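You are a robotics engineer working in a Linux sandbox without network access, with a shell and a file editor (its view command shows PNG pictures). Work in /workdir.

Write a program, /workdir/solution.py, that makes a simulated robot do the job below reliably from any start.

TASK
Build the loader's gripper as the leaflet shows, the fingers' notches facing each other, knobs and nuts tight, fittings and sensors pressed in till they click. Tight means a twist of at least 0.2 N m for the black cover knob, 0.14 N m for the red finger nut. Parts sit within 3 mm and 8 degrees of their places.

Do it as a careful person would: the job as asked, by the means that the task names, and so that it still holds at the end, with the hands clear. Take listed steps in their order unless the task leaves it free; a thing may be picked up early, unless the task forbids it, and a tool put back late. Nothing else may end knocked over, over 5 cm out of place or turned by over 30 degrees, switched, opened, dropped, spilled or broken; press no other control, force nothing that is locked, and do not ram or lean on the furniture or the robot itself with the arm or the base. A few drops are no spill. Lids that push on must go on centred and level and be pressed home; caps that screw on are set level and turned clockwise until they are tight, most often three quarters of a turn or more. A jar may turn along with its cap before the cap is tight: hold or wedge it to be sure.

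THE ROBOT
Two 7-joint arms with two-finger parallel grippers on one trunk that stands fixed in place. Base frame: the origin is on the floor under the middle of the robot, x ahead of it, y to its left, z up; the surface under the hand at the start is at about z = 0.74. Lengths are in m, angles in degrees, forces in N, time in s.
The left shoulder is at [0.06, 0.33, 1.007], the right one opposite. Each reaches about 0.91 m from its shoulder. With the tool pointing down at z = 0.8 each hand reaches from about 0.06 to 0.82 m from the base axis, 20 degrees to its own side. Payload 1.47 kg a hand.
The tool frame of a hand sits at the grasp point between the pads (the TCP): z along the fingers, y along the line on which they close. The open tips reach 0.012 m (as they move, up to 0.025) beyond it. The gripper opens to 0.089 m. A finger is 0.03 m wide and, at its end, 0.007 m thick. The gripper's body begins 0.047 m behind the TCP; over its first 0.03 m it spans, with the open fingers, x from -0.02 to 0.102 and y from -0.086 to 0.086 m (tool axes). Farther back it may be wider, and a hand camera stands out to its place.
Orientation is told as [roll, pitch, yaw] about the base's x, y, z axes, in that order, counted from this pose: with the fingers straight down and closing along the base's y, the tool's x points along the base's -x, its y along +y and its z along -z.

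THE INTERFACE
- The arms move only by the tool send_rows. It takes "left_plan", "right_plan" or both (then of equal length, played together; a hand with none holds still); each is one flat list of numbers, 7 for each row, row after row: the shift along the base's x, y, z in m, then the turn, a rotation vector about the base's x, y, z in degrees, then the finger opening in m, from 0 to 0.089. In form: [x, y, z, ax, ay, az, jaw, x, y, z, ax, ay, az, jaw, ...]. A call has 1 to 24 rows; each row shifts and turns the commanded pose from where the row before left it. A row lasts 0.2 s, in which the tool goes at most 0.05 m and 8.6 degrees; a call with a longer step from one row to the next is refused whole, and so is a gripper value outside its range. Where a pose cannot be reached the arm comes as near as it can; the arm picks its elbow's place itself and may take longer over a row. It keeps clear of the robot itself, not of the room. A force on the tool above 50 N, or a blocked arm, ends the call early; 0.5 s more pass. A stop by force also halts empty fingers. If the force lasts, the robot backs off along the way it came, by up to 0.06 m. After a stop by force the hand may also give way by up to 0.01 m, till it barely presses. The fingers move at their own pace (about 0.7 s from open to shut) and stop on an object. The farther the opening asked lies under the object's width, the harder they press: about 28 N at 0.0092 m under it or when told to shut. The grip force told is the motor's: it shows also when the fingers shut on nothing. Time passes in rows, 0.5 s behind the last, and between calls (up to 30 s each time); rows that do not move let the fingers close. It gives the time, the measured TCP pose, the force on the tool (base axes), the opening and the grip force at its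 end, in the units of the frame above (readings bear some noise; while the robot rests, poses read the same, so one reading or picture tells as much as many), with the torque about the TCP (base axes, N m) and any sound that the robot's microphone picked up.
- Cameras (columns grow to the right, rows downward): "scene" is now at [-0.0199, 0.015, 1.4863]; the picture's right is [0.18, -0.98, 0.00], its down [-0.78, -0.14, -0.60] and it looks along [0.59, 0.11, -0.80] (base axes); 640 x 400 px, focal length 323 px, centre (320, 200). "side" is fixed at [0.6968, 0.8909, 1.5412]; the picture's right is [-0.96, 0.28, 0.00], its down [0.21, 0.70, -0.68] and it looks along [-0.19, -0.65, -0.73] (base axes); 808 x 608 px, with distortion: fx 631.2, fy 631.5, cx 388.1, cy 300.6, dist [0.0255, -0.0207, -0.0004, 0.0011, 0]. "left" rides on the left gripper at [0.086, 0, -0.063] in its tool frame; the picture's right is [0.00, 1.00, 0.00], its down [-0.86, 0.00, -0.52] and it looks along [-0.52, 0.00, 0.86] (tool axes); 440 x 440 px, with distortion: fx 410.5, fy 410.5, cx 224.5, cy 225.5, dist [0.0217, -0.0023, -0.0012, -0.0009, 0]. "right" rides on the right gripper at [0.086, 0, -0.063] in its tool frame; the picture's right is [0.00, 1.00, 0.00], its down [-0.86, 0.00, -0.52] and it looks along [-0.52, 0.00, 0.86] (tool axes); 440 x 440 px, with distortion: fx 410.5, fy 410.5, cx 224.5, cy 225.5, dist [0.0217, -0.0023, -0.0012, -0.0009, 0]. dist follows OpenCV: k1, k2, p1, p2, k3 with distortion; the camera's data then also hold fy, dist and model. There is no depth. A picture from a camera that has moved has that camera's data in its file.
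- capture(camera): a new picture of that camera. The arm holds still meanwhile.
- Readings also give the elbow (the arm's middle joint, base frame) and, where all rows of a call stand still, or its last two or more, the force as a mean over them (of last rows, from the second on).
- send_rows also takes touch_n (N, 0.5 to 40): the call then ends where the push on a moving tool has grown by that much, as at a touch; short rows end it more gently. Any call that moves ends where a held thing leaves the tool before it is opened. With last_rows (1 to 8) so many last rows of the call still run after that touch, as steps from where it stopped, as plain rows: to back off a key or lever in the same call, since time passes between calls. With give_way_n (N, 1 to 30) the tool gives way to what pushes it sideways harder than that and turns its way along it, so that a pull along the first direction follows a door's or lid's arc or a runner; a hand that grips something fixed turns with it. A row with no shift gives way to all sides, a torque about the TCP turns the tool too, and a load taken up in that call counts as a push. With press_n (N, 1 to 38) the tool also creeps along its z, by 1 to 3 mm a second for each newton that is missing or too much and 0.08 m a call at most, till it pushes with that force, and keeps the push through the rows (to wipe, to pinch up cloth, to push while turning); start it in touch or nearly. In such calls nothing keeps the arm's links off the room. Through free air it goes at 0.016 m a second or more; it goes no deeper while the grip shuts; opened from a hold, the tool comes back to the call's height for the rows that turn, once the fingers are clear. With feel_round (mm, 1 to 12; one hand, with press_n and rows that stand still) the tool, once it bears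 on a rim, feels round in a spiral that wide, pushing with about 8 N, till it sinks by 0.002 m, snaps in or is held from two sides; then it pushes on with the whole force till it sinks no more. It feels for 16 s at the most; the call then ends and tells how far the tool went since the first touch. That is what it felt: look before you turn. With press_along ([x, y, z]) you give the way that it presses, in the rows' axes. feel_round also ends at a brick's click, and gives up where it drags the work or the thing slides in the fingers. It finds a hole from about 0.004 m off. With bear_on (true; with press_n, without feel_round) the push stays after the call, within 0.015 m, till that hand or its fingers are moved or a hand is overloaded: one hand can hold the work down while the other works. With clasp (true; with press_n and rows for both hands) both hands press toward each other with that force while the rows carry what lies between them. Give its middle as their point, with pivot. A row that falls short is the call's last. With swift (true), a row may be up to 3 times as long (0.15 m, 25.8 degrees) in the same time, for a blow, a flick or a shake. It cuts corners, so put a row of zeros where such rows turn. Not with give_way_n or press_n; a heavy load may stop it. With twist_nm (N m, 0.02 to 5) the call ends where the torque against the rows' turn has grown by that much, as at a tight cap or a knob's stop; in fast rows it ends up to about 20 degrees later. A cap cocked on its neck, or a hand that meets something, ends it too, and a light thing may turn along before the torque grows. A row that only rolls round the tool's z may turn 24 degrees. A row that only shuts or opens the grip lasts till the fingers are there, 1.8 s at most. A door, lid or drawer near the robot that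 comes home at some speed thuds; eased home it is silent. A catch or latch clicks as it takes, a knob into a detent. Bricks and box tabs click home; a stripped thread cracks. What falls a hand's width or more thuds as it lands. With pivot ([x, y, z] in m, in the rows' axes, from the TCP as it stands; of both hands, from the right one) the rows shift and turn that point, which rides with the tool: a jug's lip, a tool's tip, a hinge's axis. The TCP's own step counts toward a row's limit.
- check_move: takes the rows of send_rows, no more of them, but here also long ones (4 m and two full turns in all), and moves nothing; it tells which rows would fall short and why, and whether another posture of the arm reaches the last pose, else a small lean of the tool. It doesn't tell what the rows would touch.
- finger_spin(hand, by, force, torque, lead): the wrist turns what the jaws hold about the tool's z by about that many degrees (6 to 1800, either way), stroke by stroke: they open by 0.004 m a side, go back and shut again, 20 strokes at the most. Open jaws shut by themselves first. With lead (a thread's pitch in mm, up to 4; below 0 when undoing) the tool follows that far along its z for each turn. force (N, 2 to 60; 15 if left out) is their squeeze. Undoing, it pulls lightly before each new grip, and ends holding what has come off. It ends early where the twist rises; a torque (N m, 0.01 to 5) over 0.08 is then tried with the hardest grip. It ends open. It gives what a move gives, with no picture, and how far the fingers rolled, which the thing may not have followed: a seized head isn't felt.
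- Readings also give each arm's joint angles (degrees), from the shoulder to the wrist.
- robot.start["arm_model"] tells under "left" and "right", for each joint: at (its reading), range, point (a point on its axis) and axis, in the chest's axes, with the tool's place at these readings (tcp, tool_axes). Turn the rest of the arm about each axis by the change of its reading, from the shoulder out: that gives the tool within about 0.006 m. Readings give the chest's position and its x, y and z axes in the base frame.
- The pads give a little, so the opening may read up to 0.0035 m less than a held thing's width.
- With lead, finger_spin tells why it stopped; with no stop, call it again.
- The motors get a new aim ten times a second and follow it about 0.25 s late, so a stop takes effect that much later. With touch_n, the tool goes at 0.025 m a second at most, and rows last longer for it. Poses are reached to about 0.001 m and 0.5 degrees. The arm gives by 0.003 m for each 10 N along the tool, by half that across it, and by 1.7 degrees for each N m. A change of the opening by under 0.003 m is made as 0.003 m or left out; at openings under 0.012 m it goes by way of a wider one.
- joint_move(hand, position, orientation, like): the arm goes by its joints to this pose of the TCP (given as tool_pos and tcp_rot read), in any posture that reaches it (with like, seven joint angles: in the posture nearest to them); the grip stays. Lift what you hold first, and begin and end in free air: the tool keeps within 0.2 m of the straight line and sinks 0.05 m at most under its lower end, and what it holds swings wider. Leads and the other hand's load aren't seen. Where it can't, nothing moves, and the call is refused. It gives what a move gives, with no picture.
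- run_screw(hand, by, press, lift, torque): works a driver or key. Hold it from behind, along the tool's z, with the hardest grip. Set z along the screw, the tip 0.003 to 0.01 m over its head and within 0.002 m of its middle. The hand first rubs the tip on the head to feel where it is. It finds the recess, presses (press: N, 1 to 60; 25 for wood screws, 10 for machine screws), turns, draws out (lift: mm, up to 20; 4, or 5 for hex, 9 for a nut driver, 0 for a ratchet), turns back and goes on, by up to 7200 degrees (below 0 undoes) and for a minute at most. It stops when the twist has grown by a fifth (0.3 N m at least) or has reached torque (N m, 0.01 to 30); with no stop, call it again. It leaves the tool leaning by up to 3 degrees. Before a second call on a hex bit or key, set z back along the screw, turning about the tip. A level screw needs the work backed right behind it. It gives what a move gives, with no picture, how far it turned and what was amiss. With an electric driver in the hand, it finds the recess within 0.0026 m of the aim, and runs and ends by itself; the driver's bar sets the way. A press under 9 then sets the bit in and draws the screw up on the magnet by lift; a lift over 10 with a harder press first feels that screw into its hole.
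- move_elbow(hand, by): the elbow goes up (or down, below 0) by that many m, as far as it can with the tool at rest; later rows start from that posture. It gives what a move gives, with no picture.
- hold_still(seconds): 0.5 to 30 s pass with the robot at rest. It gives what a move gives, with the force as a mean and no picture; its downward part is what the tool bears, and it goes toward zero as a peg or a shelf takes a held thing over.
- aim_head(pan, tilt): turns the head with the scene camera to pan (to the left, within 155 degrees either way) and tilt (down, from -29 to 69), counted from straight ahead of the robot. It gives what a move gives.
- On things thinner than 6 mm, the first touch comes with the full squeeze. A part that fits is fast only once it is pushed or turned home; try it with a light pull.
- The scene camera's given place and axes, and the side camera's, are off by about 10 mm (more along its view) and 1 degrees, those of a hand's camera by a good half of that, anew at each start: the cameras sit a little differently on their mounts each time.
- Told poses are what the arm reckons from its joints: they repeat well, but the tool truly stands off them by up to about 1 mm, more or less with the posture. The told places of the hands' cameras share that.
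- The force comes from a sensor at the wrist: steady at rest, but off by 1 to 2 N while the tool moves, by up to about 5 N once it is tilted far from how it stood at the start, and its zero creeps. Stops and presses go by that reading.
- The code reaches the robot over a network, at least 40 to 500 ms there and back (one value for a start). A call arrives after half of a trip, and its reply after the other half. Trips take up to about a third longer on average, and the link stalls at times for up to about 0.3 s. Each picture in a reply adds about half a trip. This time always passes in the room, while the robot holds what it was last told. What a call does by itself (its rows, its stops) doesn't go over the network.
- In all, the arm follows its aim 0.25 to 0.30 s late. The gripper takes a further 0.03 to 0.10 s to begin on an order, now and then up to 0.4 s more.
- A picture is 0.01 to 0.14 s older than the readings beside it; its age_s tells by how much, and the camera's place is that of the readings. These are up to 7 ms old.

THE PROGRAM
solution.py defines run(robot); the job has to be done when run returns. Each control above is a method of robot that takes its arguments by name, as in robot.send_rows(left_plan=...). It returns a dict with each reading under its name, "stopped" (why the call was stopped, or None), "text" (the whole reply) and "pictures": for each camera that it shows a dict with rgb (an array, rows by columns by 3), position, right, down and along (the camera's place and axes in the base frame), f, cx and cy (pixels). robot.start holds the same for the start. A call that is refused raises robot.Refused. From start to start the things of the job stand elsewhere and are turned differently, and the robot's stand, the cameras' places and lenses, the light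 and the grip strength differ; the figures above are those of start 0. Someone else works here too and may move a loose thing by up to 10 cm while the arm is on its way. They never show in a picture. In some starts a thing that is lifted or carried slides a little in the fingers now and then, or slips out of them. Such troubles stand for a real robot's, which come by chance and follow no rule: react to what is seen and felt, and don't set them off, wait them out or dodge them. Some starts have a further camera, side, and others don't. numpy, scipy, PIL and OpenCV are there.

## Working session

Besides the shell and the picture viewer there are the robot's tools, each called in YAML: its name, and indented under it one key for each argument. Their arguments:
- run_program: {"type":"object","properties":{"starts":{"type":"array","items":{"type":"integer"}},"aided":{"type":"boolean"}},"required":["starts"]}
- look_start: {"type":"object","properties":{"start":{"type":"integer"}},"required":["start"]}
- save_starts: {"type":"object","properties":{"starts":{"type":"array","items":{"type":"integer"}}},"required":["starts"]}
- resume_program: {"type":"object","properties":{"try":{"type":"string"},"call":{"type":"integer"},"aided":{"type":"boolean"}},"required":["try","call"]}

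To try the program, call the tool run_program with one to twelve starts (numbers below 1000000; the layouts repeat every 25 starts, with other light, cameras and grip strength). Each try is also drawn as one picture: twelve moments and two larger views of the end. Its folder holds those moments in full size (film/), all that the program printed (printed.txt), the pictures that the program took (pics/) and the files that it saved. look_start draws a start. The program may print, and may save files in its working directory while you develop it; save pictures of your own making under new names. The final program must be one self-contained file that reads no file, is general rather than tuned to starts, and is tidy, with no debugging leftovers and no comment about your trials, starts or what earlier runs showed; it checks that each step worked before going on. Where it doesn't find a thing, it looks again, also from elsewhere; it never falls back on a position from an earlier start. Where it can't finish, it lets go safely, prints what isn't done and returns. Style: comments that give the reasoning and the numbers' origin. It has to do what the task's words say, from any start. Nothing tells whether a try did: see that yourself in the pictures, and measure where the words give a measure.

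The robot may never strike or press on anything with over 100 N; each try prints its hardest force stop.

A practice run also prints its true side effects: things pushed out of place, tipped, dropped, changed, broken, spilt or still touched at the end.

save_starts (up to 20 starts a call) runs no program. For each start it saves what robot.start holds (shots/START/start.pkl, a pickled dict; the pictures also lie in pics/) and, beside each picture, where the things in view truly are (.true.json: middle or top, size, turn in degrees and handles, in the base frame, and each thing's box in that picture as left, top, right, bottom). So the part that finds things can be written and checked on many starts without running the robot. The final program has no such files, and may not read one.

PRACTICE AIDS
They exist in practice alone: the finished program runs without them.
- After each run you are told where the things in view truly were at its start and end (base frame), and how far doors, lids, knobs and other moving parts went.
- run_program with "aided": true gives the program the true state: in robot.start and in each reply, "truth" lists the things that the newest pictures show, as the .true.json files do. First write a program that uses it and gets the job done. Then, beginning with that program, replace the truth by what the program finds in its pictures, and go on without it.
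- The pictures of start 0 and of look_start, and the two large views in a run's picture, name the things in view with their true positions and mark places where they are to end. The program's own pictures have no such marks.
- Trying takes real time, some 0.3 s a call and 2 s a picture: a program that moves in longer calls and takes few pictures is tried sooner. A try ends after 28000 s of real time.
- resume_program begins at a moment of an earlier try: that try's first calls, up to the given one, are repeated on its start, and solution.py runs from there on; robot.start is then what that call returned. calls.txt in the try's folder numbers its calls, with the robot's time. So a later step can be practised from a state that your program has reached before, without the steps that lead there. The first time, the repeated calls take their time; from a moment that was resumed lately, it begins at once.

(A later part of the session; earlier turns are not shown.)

View /workdir/v/a.png

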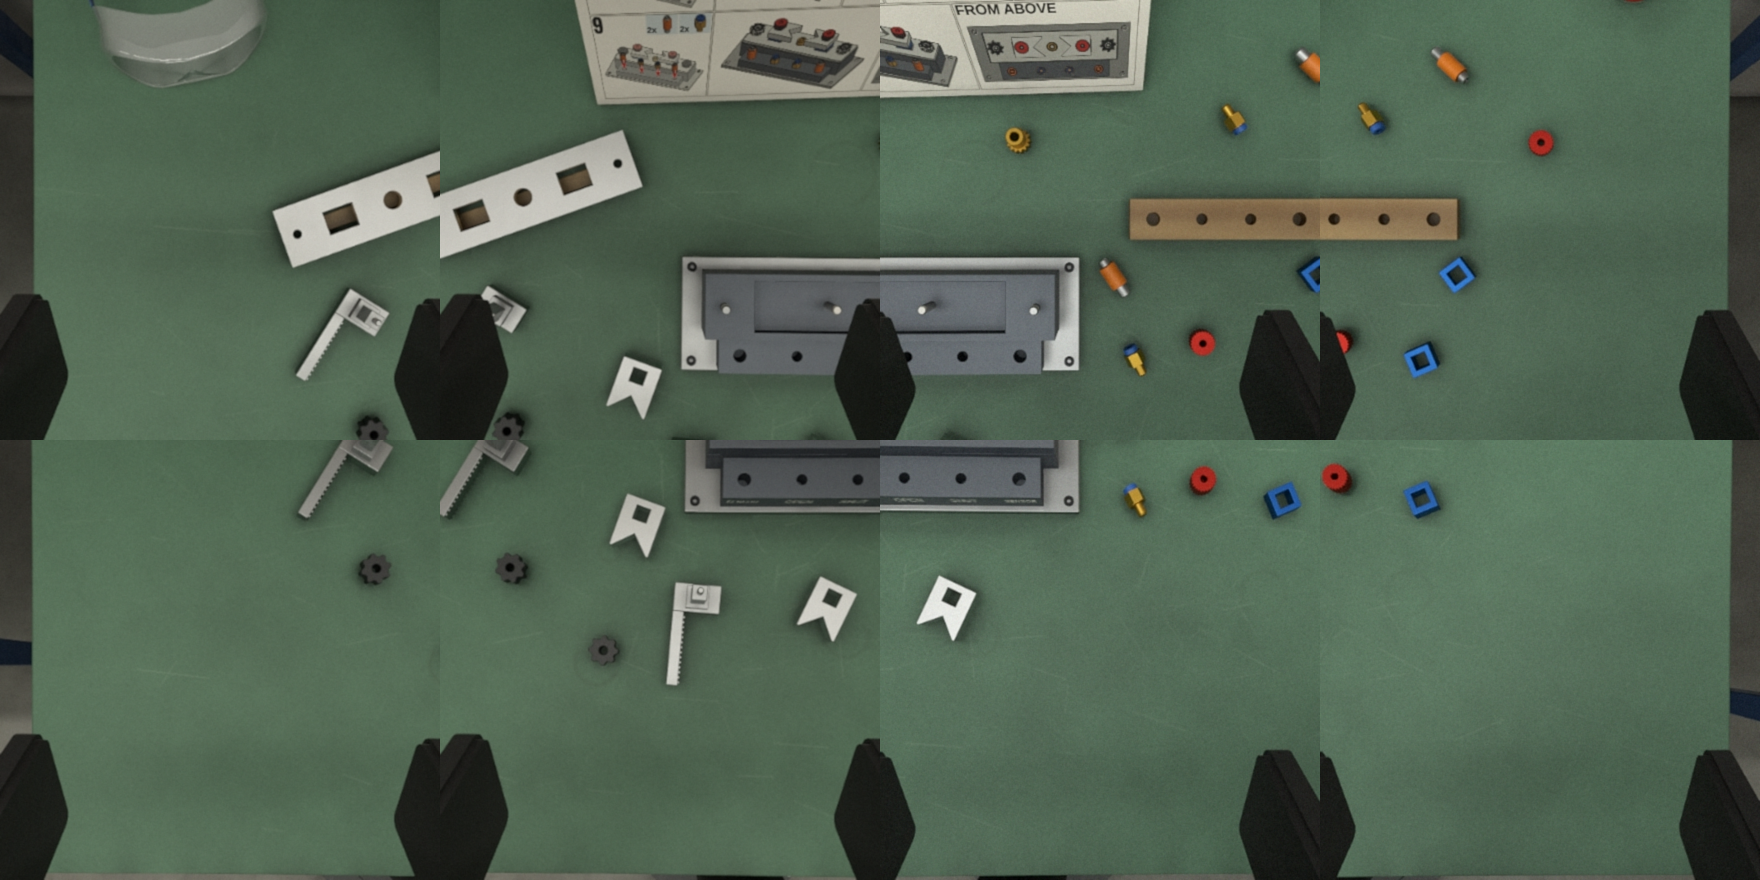

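View /workdir/v/b.png

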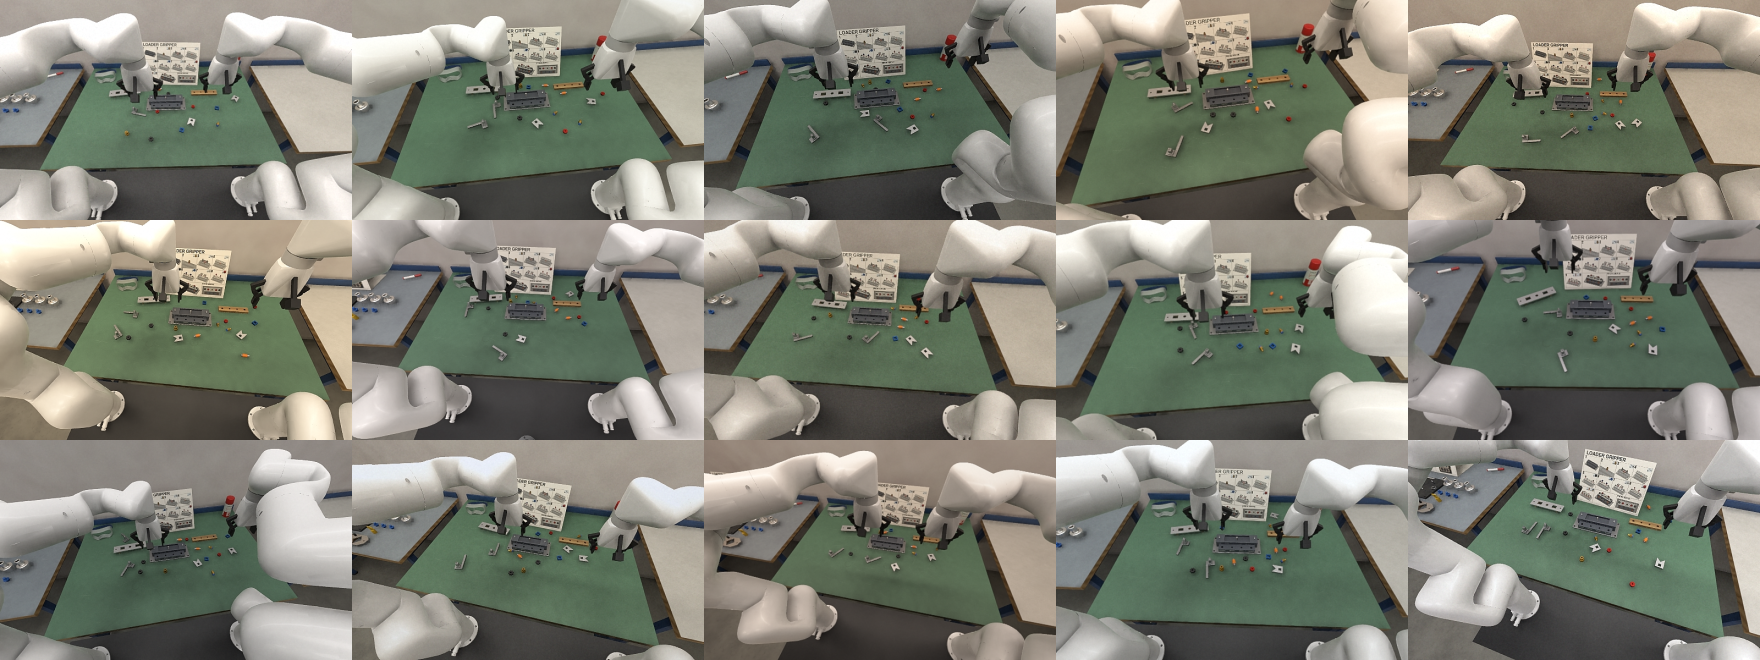

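```bash
cd /workdir && ls -la . src tools runs && cat src/05_dev.py src/10_base.py src/20_shape.py
```

```text
.:
total 64
drwxr-xr-x  9 agent agent  4096 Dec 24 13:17 .
drwxr-xr-x 22 root  root   4096 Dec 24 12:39 ..
drwxr-xr-x  2 agent agent  4096 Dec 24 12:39 pics
drwxr-xr-x 10 agent agent  4096 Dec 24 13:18 runs
drwxr-xr-x 32 agent agent  4096 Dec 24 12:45 shots
-rw-r--r--  1 agent agent 20746 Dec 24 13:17 solution.py
drwxr-xr-x  2 agent agent  4096 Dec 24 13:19 src
drwxr-xr-x  3 agent agent  4096 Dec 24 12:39 start0
drwxr-xr-x  2 agent agent  4096 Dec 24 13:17 tools
drwxr-xr-x  2 agent agent  4096 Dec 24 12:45 v

runs:
total 40
drwxr-xr-x 10 agent agent 4096 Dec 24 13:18 .
drwxr-xr-x  9 agent agent 4096 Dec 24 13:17 ..
drwxr-xr-x  4 agent agent 4096 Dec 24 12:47 003_start0
drwxr-xr-x  4 agent agent 4096 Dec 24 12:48 004_start0
drwxr-xr-x  4 agent agent 4096 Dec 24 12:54 005_start0
drwxr-xr-x  4 agent agent 4096 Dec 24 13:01 006_start0
drwxr-xr-x  4 agent agent 4096 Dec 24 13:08 007_start0
drwxr-xr-x  4 agent agent 4096 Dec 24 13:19 008_start24
drwxr-xr-x  4 agent agent 4096 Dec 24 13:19 008_start3
drwxr-xr-x  4 agent agent 4096 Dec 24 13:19 008_start4

src:
total 40
drwxr-xr-x 2 agent agent 4096 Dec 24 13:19 .
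drwxr-xr-x 9 agent agent 4096 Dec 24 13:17 ..
-rw-r--r-- 1 agent agent 1254 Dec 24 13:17 05_dev.py
-rw-r--r-- 1 agent agent 1840 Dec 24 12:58 10_base.py
-rw-r--r-- 1 agent agent 4194 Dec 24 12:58 20_shape.py
-rw-r--r-- 1 agent agent 5906 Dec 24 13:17 30_view.py
-rw-r--r-- 1 agent agent 6956 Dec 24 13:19 60_arm.py

tools:
total 56
drwxr-xr-x 2 agent agent 4096 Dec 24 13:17 .
drwxr-xr-x 9 agent agent 4096 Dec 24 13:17 ..
-rw-r--r-- 1 agent agent  391 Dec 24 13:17 build.py
-rw-r--r-- 1 agent agent 3298 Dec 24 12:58 dev.py
-rw-r--r-- 1 agent agent  616 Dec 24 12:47 e1.py
-rw-r--r-- 1 agent agent 1335 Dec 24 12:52 e2.py
-rw-r--r-- 1 agent agent  745 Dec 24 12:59 e3.py
-rw-r--r-- 1 agent agent 2699 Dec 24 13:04 e4.py
-rw-r--r-- 1 agent agent  645 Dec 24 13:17 e5.py
-rw-r--r-- 1 agent agent 1148 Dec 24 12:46 geo.py
-rw-r--r-- 1 agent agent 2353 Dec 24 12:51 kin0.py
-rw-r--r-- 1 agent agent  629 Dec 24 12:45 mont.py
-rw-r--r-- 1 agent agent  258 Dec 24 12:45 truth.py
-rw-r--r-- 1 agent agent 1694 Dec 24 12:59 xlib.py
import numpy as np, pickle, time, os  #DEV
_LOG = []  #DEV
def log(*a):  #DEV
    if not _LOG: _LOG.append(open('log.txt', 'a') if not os.path.exists('/workdir/src') or os.getcwd() != '/workdir' else __import__('sys').stdout)  #DEV
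    with np.printoptions(precision=4, suppress=True, linewidth=250): _LOG[0].write(' '.join(f'{v:.4g}' if isinstance(v, float) else str(v) for v in a) + '\n'); _LOG[0].flush()  #DEV
def log_reply(arm, n, options):  #DEV
    r = arm.reply; known = ('left_', 'right_', 'chest', 'head', 't:', 'left joints', 'right joints')  #DEV
    extra = [l[:110] for l in r['text'].split('\n') if not l.startswith(known)]  #DEV
    log(f"    #{getattr(arm.robot, '_n', 0)} t={r['t']} {arm.hand[0]} {n} {options if len(options) else ''}", (arm.tool[:3, 3] * 1000).round(1), r[arm.hand + '_tcp_rot'], 'e', ((arm.tool - arm.aim)[:3, 3] * 1000).round(1), 'F', arm.force, 'Mz', arm.moment[2], 'w', arm.width, arm.joints.round().astype(int), *extra)  #DEV
def log_view(arm, view):  #DEV
    view.number = getattr(arm.robot, '_n', 0); log(f"    #{view.number} pic {arm.hand}")  #DEV
    with open('views.pkl', 'ab') as f: pickle.dump(dict(n=view.number, hand=arm.hand, tool=arm.tool, width=arm.width, mount=arm.mount, told=view.told), f)  #DEV
import itertools

import cv2
import numpy as np
from scipy.spatial.transform import Rotation

MM = 0.001
UP = np.array([0.0, 0.0, 1.0])
DOWN_TOOL = np.diag([-1.0, 1.0, -1.0])  # tool axes at roll = pitch = yaw = 0
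HANDS = ("left", "right")


# --------------------------------------------------------------------------
# Poses: 4 x 4 matrices, metres; angles in degrees
# --------------------------------------------------------------------------

def turn(vector):
    return Rotation.from_rotvec(vector, degrees=True).as_matrix()


def turn_vector(matrix):
    return Rotation.from_matrix(matrix).as_rotvec(degrees=True)


def pose(position=(0, 0, 0), axes=None):
    T = np.eye(4)
    T[:3, 3] = position
    if axes is not None:
        T[:3, :3] = axes
    return T


def flat_pose(x, y, z, yaw=0.0):
    return pose((x, y, z), turn((0, 0, yaw)))


def inverse(T):
    return pose(-T[:3, :3].T @ T[:3, 3], T[:3, :3].T)


def apply(T, points):
    return np.asarray(points, float) @ T[:3, :3].T + T[:3, 3]


def shifted(T, shift):
    return pose(T[:3, 3] + shift, T[:3, :3])


def nudged(T, six):
    """T shifted (mm) and turned (degrees) along its own axes."""
    return T @ pose(np.asarray(six[:3]) * MM, turn(six[3:]))


def yaw_of(T):
    return np.degrees(np.arctan2(T[1, 0], T[0, 0]))


def wrap(angle, period=360.0):
    return (angle + period / 2) % period - period / 2


def unit(v):
    return v / np.linalg.norm(v, axis=-1, keepdims=True)


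def apart(A, B):
    """Distance and angle between two poses."""
    return (np.linalg.norm(A[:3, 3] - B[:3, 3]),
            np.linalg.norm(turn_vector(A[:3, :3] @ B[:3, :3].T)))


def tool_axes(yaw, pitch=0.0, roll=0.0):
    """Pitch above 0 raises the camera's side of the hand."""
    return Rotation.from_euler("xyz", (roll, pitch, yaw), degrees=True).as_matrix() @ DOWN_TOOL


# --------------------------------------------------------------------------
# Shapes: stacks of prisms and cylinders, given in mm
# --------------------------------------------------------------------------

def rect(x0, x1, y0, y1):
    return np.array([[x0, y0], [x1, y0], [x1, y1], [x0, y1]], float)


def square(side):
    return rect(-side / 2, side / 2, -side / 2, side / 2)


def polar(radii, angles):
    a = np.radians(angles)
    return np.c_[radii * np.cos(a), radii * np.sin(a)]


def in_polygon(corners, x, y):
    inside = np.zeros(x.shape, bool)
    for (ax, ay), (bx, by) in zip(corners, np.roll(corners, -1, 0)):
        if ay != by:
            inside ^= ((ay > y) != (by > y)) & (x < ax + (y - ay) * (bx - ax) / (by - ay))
    return inside


class Shape:
    """A solid, and points along those of its edges that show in a picture.

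    `show` names the edges to use: t(op), b(ottom) and s(ides).
    """

    def __init__(self, step=1.5):
        self.step = step
        self.solids = []
        self.points = np.zeros((0, 3))
        self.tangents = np.zeros((0, 3))
        self.limbs = []

    def count(self, length):
        return max(1, int(round(length / self.step)))

    def add_edge(self, points, tangents):
        self.points = np.r_[self.points, points * MM]
        self.tangents = np.r_[self.tangents, np.broadcast_to(tangents, points.shape)]

    def line(self, a, b):
        a, b = np.array(a, float), np.array(b, float)
        n = self.count(np.linalg.norm(b - a))
        self.add_edge(a + np.outer((np.arange(n) + 0.5) / n, b - a), unit(b - a))
        return self

    def ring(self, radius, z, at=(0, 0)):
        n = max(12, self.count(2 * np.pi * radius))
        spokes = polar(1.0, np.arange(n) * 360 / n)
        self.add_edge(np.c_[at + radius * spokes, np.full(n, z)],
                      np.c_[-spokes[:, 1], spokes[:, 0], np.zeros(n)])
        return self

    def prism(self, corners, z0, z1, show="t", hole=False):
        self.solids.append((corners * MM, None, z0 * MM, z1 * MM, hole))
        for a, b in zip(corners, np.roll(corners, -1, 0)):
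            for key, z in (("t", z1), ("b", z0)):
                if key in show:
                    self.line((*a, z), (*b, z))
            if "s" in show:
                self.line((*a, z0), (*a, z1))
        return self

    def cylinder(self, radius, z0, z1, show="t", hole=False, at=(0, 0)):
        centre = np.array(at, float) * MM
        self.solids.append((centre, radius * MM, z0 * MM, z1 * MM, hole))
        for key, z in (("t", z1), ("b", z0)):
            if key in show:
                self.ring(radius, z, at)
        if "s" in show:
            n = self.count(z1 - z0)
            self.limbs.append((centre, radius * MM, (z0 + (z1 - z0) * (np.arange(n) + 0.5) / n) * MM))
        return self

    def edges(self, eye):
        """Edge points and tangents; the outline of a cylinder depends on the eye."""
        points, tangents = [self.points], [self.tangents]
        for centre, radius, heights in self.limbs:
            to_eye = eye[:2] - centre
            bearing = np.degrees(np.arctan2(to_eye[1], to_eye[0]))
            half = np.degrees(np.arccos(min(1.0, radius / np.linalg.norm(to_eye))))
            for xy in centre + polar(radius, [bearing - half, bearing + half]):
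                points.append(np.c_[np.tile(xy, (len(heights), 1)), heights])
                tangents.append(np.tile(UP, (len(heights), 1)))
        return np.concatenate(points), np.concatenate(tangents)

    def contains(self, points):
        x, y, z = np.moveaxis(points, -1, 0)
        inside = np.zeros(x.shape, bool)
        for outline, radius, z0, z1, hole in self.solids:
            low, high = (outline.min(0), outline.max(0)) if radius is None else (outline - radius, outline + radius)
            hit = (z > z0) & (z < z1) & (x > low[0]) & (x < high[0]) & (y > low[1]) & (y < high[1])
            if radius is None:
                hit[hit] = in_polygon(outline, x[hit], y[hit])
            else:
                hit[hit] = np.hypot(x[hit] - outline[0], y[hit] - outline[1]) < radius
            inside = inside & ~hit if hole else inside | hit
        return inside
```

```bash
cd /workdir && cat src/30_view.py src/60_arm.py tools/dev.py tools/build.py tools/e5.py tools/truth.py
```

```text
# --------------------------------------------------------------------------
# Pictures, and fitting the edges of a shape to them
# --------------------------------------------------------------------------

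class View:
    """A picture with its camera. `mount` corrects the camera's told pose."""

    def __init__(self, picture, mount=None):
        u, _, vt = np.linalg.svd(np.array([picture["right"], picture["down"], picture["along"]], float).T)
        self.told = pose(picture["position"], u @ vt)
        self.pose = self.told if mount is None else self.told @ mount
        self.focal = np.array([picture["f"], picture.get("fy", picture["f"])])
        self.centre = np.array([picture["cx"], picture["cy"]])
        self.dist = np.array(picture.get("dist", np.zeros(5)), float)
        self.rgb = np.ascontiguousarray(picture["rgb"])
        # The square root evens out contrast between dark and bright parts.
        self.tone = cv2.GaussianBlur(np.sqrt(self.rgb.astype(np.float32) * 255), (0, 0), 0.6)
        self.blocked = np.zeros(self.rgb.shape[:2], bool)  # pixels behind the hand's own fingers

    @property
    def eye(self):
        return self.pose[:3, 3]

    def project(self, points, camera=None):
        local = apply(inverse(self.pose if camera is None else camera), points)
        xy = np.clip(local[..., :2] / np.maximum(local[..., 2:], 0.01), -1.5, 1.5)
        x, y = xy[..., 0], xy[..., 1]
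        k1, k2, p1, p2, k3 = self.dist
        r2 = x * x + y * y
        gain = 1 + r2 * (k1 + r2 * (k2 + r2 * k3))
        bent = np.stack([x * gain + 2 * p1 * x * y + p2 * (r2 + 2 * x * x),
                         y * gain + 2 * p2 * x * y + p1 * (r2 + 2 * y * y)], -1)
        return bent * self.focal + self.centre

    def on_level(self, pixels, z):
        """Where the rays through these pixels meet the level z."""
        K = np.array([[self.focal[0], 0, self.centre[0]], [0, self.focal[1], self.centre[1]], [0, 0, 1]])
        xy = cv2.undistortPoints(np.asarray(pixels, float).reshape(-1, 1, 2), K, self.dist).reshape(-1, 2)
        rays = np.c_[xy, np.ones(len(xy))] @ self.pose[:3, :3].T
        return self.eye + rays * ((z - self.eye[2]) / np.minimum(rays[:, 2:], -0.01))

    def shows(self, pixels, border=3):
        height, width = self.blocked.shape
        u, v = np.moveaxis(np.round(pixels).astype(int), -1, 0)
        inside = (u >= border) & (u < width - border) & (v >= border) & (v < height - border)
        return inside & ~self.blocked[np.clip(v, 0, height - 1), np.clip(u, 0, width - 1)]

    def sample(self, image, pixels):
        pixels = pixels.astype(np.float32)
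        return cv2.remap(image, pixels[..., 0], pixels[..., 1], cv2.INTER_LINEAR, borderMode=cv2.BORDER_REPLICATE)


RAY_STEPS = np.r_[np.arange(0.7, 8, 0.8), np.arange(8, 70, 2.5)] * MM


def visible_edges(view, shape, T, others=()):
    """Edge points of the shape at pose T that the view shows, with their normals in the picture."""
    eye = apply(inverse(T), view.eye)
    points, tangents = shape.edges(eye)
    pixels = view.project(apply(T, points))
    along = view.project(apply(T, points + tangents * MM)) - pixels
    seen = view.shows(pixels) & (np.linalg.norm(along, axis=1) > 0.25)
    rays = points[seen, None] + unit(eye - points[seen])[:, None] * RAY_STEPS[:, None]
    hidden = shape.contains(rays).any(1)
    for other, other_pose in others:
        hidden |= other.contains(apply(inverse(other_pose) @ T, rays)).any(1)
    seen[seen] = ~hidden
    return seen, points[seen], pixels[seen], unit(along[seen][:, ::-1] * (1, -1))


def find_edges(view, pixels, normals, reach):
    """For each point, the offset along its normal to the likeliest edge, and a weight of 0 to 1."""
    if not len(pixels):
        return np.zeros(0), np.zeros(0)
    offsets = np.arange(-np.ceil(reach) - 1.5, np.ceil(reach) + 2, 0.5)
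    lines = pixels[:, None] + normals[:, None] * offsets[:, None]
    sideways = normals[:, None, ::-1] * (1, -1)
    profile = sum(view.sample(view.tone, lines + k * sideways) for k in (-1, 0, 1)) / 3
    slope = np.linalg.norm(profile[:, 2:] - profile[:, :-2], axis=2)
    offsets = offsets[1:-1]
    before, middle, after = slope[:, :-2], slope[:, 1:-1], slope[:, 2:]
    # Grain gives slopes of about 2, a faint edge 6 and a plain one over 20.
    strength = middle ** 2 / (middle ** 2 + 7.0 ** 2)
    merit = (middle >= before) * (middle > after) * strength * middle ** 0.3
    merit *= np.exp(-0.5 * (offsets[1:-1] / (0.7 * reach)) ** 2)
    rows, best = np.arange(len(pixels)), merit.argmax(1)
    a, b, c = before[rows, best], middle[rows, best], after[rows, best]
    found = offsets[1:-1][best] + 0.25 * np.clip((a - c) / np.minimum(a - 2 * b + c, -1e-6), -1, 1)
    clear = view.shows(pixels + normals * found[:, None])
    return found, strength[rows, best] * (merit[rows, best] > 0) * clear


def tip_reach(width):
    """How far the fingertips stand beyond the TCP: they swing on links 55 mm long."""
    return (np.sqrt(55.0 ** 2 - (width / MM / 2 - 9) ** 2) - 29.8) * MM


def finger_boxes(width):
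    """(low, high) corners, in the tool frame, of the boxes that make up the two fingers."""
    tip, pad = tip_reach(width) / MM, width / MM / 2
    boxes = [((-15.5, pad, tip - 42), (15.5, pad + 7, tip)),
             ((-10, pad + 7, tip - 42), (10, pad + 14, tip - 10)),
             ((-14, pad + 2, tip - 56), (14, pad + 21, tip - 37))]
    return [np.array(box) * (1, side, 1) * MM for box in boxes for side in (-1, 1)]


def box_corners(box):
    return np.array(list(itertools.product(*box.T)))


def finger_mask(view, tool, width):
    mask = np.zeros(view.blocked.shape, np.uint8)
    for box in finger_boxes(width):
        pixels = view.project(apply(tool, box_corners(box)))
        cv2.fillConvexPoly(mask, cv2.convexHull(np.round(pixels).astype(np.int32)), 1)
    return cv2.dilate(mask, np.ones((5, 5), np.uint8)) > 0


# --------------------------------------------------------------------------
# The arms
# --------------------------------------------------------------------------

class Trouble(Exception):
    """A step did not work out; the caller looks again and retries."""


class Kinematics:
    """The arm model of robot.start, to tell beforehand which poses an arm reaches."""

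    def __init__(self, start, hand):
        model = start["arm_model"][hand]
        chest = pose(start["chest position"], np.array(start["chest axes"]).T)
        self.at = np.radians(model["at"])
        self.limits = np.radians(model["range"]).T
        self.points = apply(chest, model["point"])
        self.axes = unit(np.array(model["axis"]) @ chest[:3, :3].T)
        self.tool = chest @ pose(model["tcp"], np.array(model["tool_axes"]).T)
        self.shoulder = self.points[0]
        self.sense = np.sign(self.axes[0, 2])  # the left arm counts its rolling joints the other way

    def forward(self, joints):
        """Tool poses, joint axes and points on them, for rows of joint angles (radians)."""
        T = np.tile(np.eye(4), (len(joints), 1, 1))
        axes, points = [], []
        for axis, point, angle in zip(self.axes, self.points, (joints - self.at).T):
            axes.append(T[:, :3, :3] @ axis)
            points.append(T[:, :3, :3] @ point + T[:, :3, 3])
            link = np.tile(np.eye(4), (len(joints), 1, 1))
            link[:, :3, :3] = Rotation.from_rotvec(np.outer(angle, axis)).as_matrix()
            link[:, :3, 3] = point - link[:, :3, :3] @ point
            T = T @ link
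        return T @ self.tool, np.stack(axes, 1), np.stack(points, 1)

    def solve(self, targets):
        """Elbow-up postures (degrees) for tool poses, and which of the poses are reached."""
        targets = np.array(targets)
        reach = targets[:, :3, 3] - self.shoulder
        bearing = np.arctan2(reach[:, 1], reach[:, 0])
        heading = np.arctan2(-targets[:, 0, 1], targets[:, 1, 1])  # where the hand camera's side faces
        rest = np.tile([0.0, 0.4, 0.0, 1.8, 0.0, 0.6, 0.0], (len(targets), 1))
        rest[:, 0] = self.sense * bearing
        rest[:, 6] = -self.sense * wrap(heading + np.pi - bearing, 2 * np.pi)
        # Keep 10 degrees from each joint's end, and the elbow 12 degrees short of
        # straight (23), so that small corrections remain possible.
        low, high = self.limits + np.radians([[10], [-10]])
        low[3] = np.radians(35)
        joints = np.clip(rest, low, high)
        for step in range(45):
            tools, axes, points = self.forward(joints)
            twist = Rotation.from_matrix(targets[:, :3, :3] @ tools[:, :3, :3].transpose(0, 2, 1)).as_rotvec()
            miss = np.c_[targets[:, :3, 3] - tools[:, :3, 3], 0.25 * twist]
            J = np.concatenate([np.cross(axes, tools[:, None, :3, 3] - points), 0.25 * axes], 2)
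            pull = -0.2 * (step < 32) * joints * (0, 0, 1, 0, 0.5, 0, 0)
            free = np.ones_like(joints, bool)
            for _ in range(2):  # the second pass leaves out joints that run into their ends
                A = J * free[..., None]
                wish = pull * free
                lack = miss - (A * wish[..., None]).sum(1)
                gram = A.transpose(0, 2, 1) @ A + 2e-4 * np.eye(6)
                change = wish + (A @ np.linalg.solve(gram, lack[..., None]))[..., 0]
                free &= ~((joints <= low) & (change < 0) | (joints >= high) & (change > 0))
            change *= np.minimum(1, 0.35 / (np.abs(change).max(1, keepdims=True) + 1e-9))
            joints = np.clip(joints + change, low, high)
        return np.degrees(joints), np.linalg.norm(miss, axis=1) < 1.0 * MM


ROW_SHIFT, ROW_TURN, ROW_ROLL, CALL_ROWS = 0.048, 8.4, 23.5, 24  # just under the limits of send_rows
WIDE_OPEN = 0.089


class Arm:
    def __init__(self, robot, hand):
        self.robot, self.hand = robot, hand
        self.side = 1 if hand == "left" else -1
        self.kinematics = Kinematics(robot.start, hand)
        self.mount = np.eye(4)
        self.read(robot.start)
        self.aim = self.tool  # the commanded pose, from which the next row counts
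        self.jaw = min(self.width, WIDE_OPEN)

    def read(self, reply):
        roll, pitch, yaw = reply[f"{self.hand}_tcp_rot"]
        self.tool = pose(reply[f"{self.hand}_tool_pos"], tool_axes(yaw, pitch, roll))
        self.joints = np.array(reply[f"{self.hand}_joint angles"])
        self.force = np.array(reply[f"{self.hand}_contact_force"])
        self.moment = np.array(reply[f"{self.hand}_moment"])
        self.width = reply[f"{self.hand}_gripper_width"]
        self.reply = reply

    def play(self, poses, jaw=None, **options):
        """Sends one row for each pose; True if a stop ended them early."""
        self.jaw = self.jaw if jaw is None else float(np.clip(jaw, 0, WIDE_OPEN))
        for first in range(0, len(poses), CALL_ROWS):
            plan = []
            for T in poses[first:first + CALL_ROWS]:
                plan += [*(T[:3, 3] - self.aim[:3, 3]), *turn_vector(T[:3, :3] @ self.aim[:3, :3].T), self.jaw]
                self.aim = T
            reply = self.robot.send_rows(**{f"{self.hand}_plan": [float(v) for v in plan]}, **options)
            self.read(reply)
            log_reply(self, len(plan) // 7, options)  #DEV
            if reply["stopped"]:
                self.aim = self.tool
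                return True
        return False

    def line(self, start, end, shift=ROW_SHIFT, angle=ROW_TURN):
        """Poses in even steps along the straight way from start to end."""
        distance, rotation = apart(start, end)
        n = int(max(1, np.ceil(distance / shift), np.ceil(rotation / angle)))
        vector = turn_vector(end[:3, :3] @ start[:3, :3].T)
        return [pose(start[:3, 3] + (end[:3, 3] - start[:3, 3]) * k / n, turn(vector * k / n) @ start[:3, :3])
                for k in range(1, n + 1)]

    def move(self, target, shift=ROW_SHIFT, **options):
        return self.play(self.line(self.aim, target, shift), **options)

    def move_by_joints(self, target, like):
        angles = Rotation.from_matrix(target[:3, :3] @ DOWN_TOOL).as_euler("xyz", degrees=True)
        try:
            self.read(self.robot.joint_move(hand=self.hand, position=target[:3, 3].tolist(),
                                            orientation=angles.tolist(), like=like.tolist()))
        except self.robot.Refused:
            log("joint_move refused", self.hand, target[:3, 3], angles, like)  #DEV
            return False
        arrived = apart(self.tool, target)[0] < 5 * MM
        self.aim = target if arrived else self.tool
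        log_reply(self, "joints", like.round())  #DEV
        return arrived

    def look(self):
        view = View(self.robot.capture(camera=self.hand)["pictures"][self.hand], self.mount)
        view.blocked = finger_mask(view, self.tool, self.width)
        log_view(self, view)  #DEV
        return view
import glob, json, sys, os, pickle, time
for _f in sorted(glob.glob('/workdir/src/*.py')): exec(compile(open(_f).read(),_f,'exec'),globals())
sys.path.insert(0,'/workdir/tools')
from mont import mont
np.set_printoptions(precision=3,suppress=True,linewidth=200)
def loadpic(p):
    d=json.load(open(p[:-4]+'.json')); d['rgb']=cv2.imread(p)[:,:,::-1].copy(); return d
def draw(view,items,k=2,crop=None):
    im=cv2.resize(view.rgb[:,:,::-1],None,fx=k,fy=k,interpolation=cv2.INTER_CUBIC); al=[]
    for shape,T,*o in items:
        px=visible_edges(view,shape,T,*o)[2]; al.append(px)
        for u in px: cv2.circle(im,tuple(np.round(((u+.5)*k-.5)*8).astype(int)),6,(255,0,255),-1,cv2.LINE_AA,3)
    if crop:
        c=((np.concatenate(al).min(0)+np.concatenate(al).max(0))/2*k).astype(int)
        im=cv2.getRectSubPix(im,(crop,crop),(float(c[0]),float(c[1])))
    return im
def measure(views,make,dims,T,free=(0,1,5),fixed=(),mount=None,reaches=(8,6,4,3,2,1.5,1.5,1.5),intr=False,others=(),quiet=False):
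    """joint fit of dims, pose and (optionally) the mount"""
    names=[k for k in dims if k not in fixed]; dims=dict(dims); counts=[]; oc=Shape.count
    def build(d,rec):
        it=iter(counts)
        if rec: counts.clear()
        def cnt(self,l):
            if rec: counts.append(oc(self,l)); return counts[-1]
            return next(it)
        Shape.count=cnt; s=make(type('D',(),d)); Shape.count=oc; return s
    for reach in reaches:
        s0=build(dims,1); ds=[build({**dims,k:dims[k]+.01},0) for k in names]; Js=[];rs=[];ws=[]
        for v in views:
            if mount is not None: v.pose=v.told@mount
            seen,P,px,n=visible_edges(v,s0,T,others); off,w=find_edges(v,px,n,reach); eye=apply(inverse(T),v.eye); cols=[]
            for s in ds: cols.append(v.project(apply(T,s.edges(eye)[0][seen])))
            for i in free: cols.append(v.project(apply(nudged(T,np.eye(6)[i]*.01),P)))
            if mount is not None:
                for i in range(6): cols.append(v.project(apply(T,P),nudged(v.pose,np.eye(6)[i]*.01)))
                if intr: cols.append(px+(px-v.centre)*1e-4)
            Js.append(np.array([((c-px)*n).sum(1)*100 for c in cols]).T); rs.append(off); ws.append(w)
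        J=np.concatenate(Js);r=np.concatenate(rs);w0=np.concatenate(ws); x=np.zeros(J.shape[1])
        for it in range(8):
            w=w0/(1+((r-J@x)/(reach*.3))**2); x=np.linalg.solve(J.T@(J*w[:,None])+.3*np.eye(len(x)),J.T@(w*r))
        for k,d in zip(names,x): dims[k]+=d
        six=np.zeros(6); six[list(free)]=x[len(names):len(names)+len(free)]; T=nudged(T,six)
        if mount is not None:
            mount=nudged(mount,x[len(names)+len(free):][:6])
            if intr:
                for v in views: v.focal=v.focal*(1+x[-1]*.01)
    if not quiet:
        print({k:round(float(v),2) for k,v in dims.items()}); print('pose',T[:3,3]*1000,round(yaw_of(T),2),'rms',np.sqrt((w*(r-J@x)**2).sum()/w.sum()).round(2))
        if mount is not None: print('mount',mount[:3,3]*1000,turn_vector(mount[:3,:3]),views[0].focal)
    return dims,T,mount,build(dims,1)
def fingers_open(v):
    m=np.zeros((440,440),np.uint8); cv2.fillPoly(m,[np.array([[0,295],[45,295],[75,380],[60,440],[0,440]]),np.array([[440,295],[400,295],[368,380],[385,440],[440,440]])],1); v.blocked=m>0; return v
import glob,sys
final='--final' in sys.argv
extra=[a for a in sys.argv[1:] if not a.startswith('--')]
txt=''.join(open(f).read() for f in sorted(glob.glob('/workdir/src/*.py'))+extra)
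if final: txt=''.join(l for l in txt.splitlines(True) if not l.rstrip().endswith('#DEV'))
open('/workdir/solution.py','w').write(txt); compile(txt,'solution.py','exec'); print(len(txt.splitlines()),'lines')

def camera_pose(target, distance, yaw, pitch):
    R = tool_axes(yaw, pitch)
    return pose(np.array(target) - R @ (np.array([.086, 0, -.063]) + distance * np.array([-.517, 0, .856])), R)
def run(robot):
    arms = [Arm(robot, h) for h in HANDS]; t0=time.time()
    for a in arms:
        T = [camera_pose((x, a.side * y, .74), .42, 180, 31) for x, y in ((.45, .45), (.75, .45), (.75, .15), (.45, .15))]
        q, ok = a.kinematics.solve(T); log(q, ok)
        a.move_by_joints(T[0], q[0]); a.T=T
    for a in arms:
        a.look()
        for T in a.T[1:]:
            a.move(T); a.look()
        a.move(a.T[0])
    log(time.time()-t0, t0)
import json,glob
def truth(s):
    out={}
    for f in glob.glob(f'/workdir/shots/{s}/pics/*.true.json'):
        for t in json.load(open(f))['things']:
            out[(t['name'],tuple(t['centre']))]=t
    return sorted(out.values(),key=lambda t:t['name'])
```

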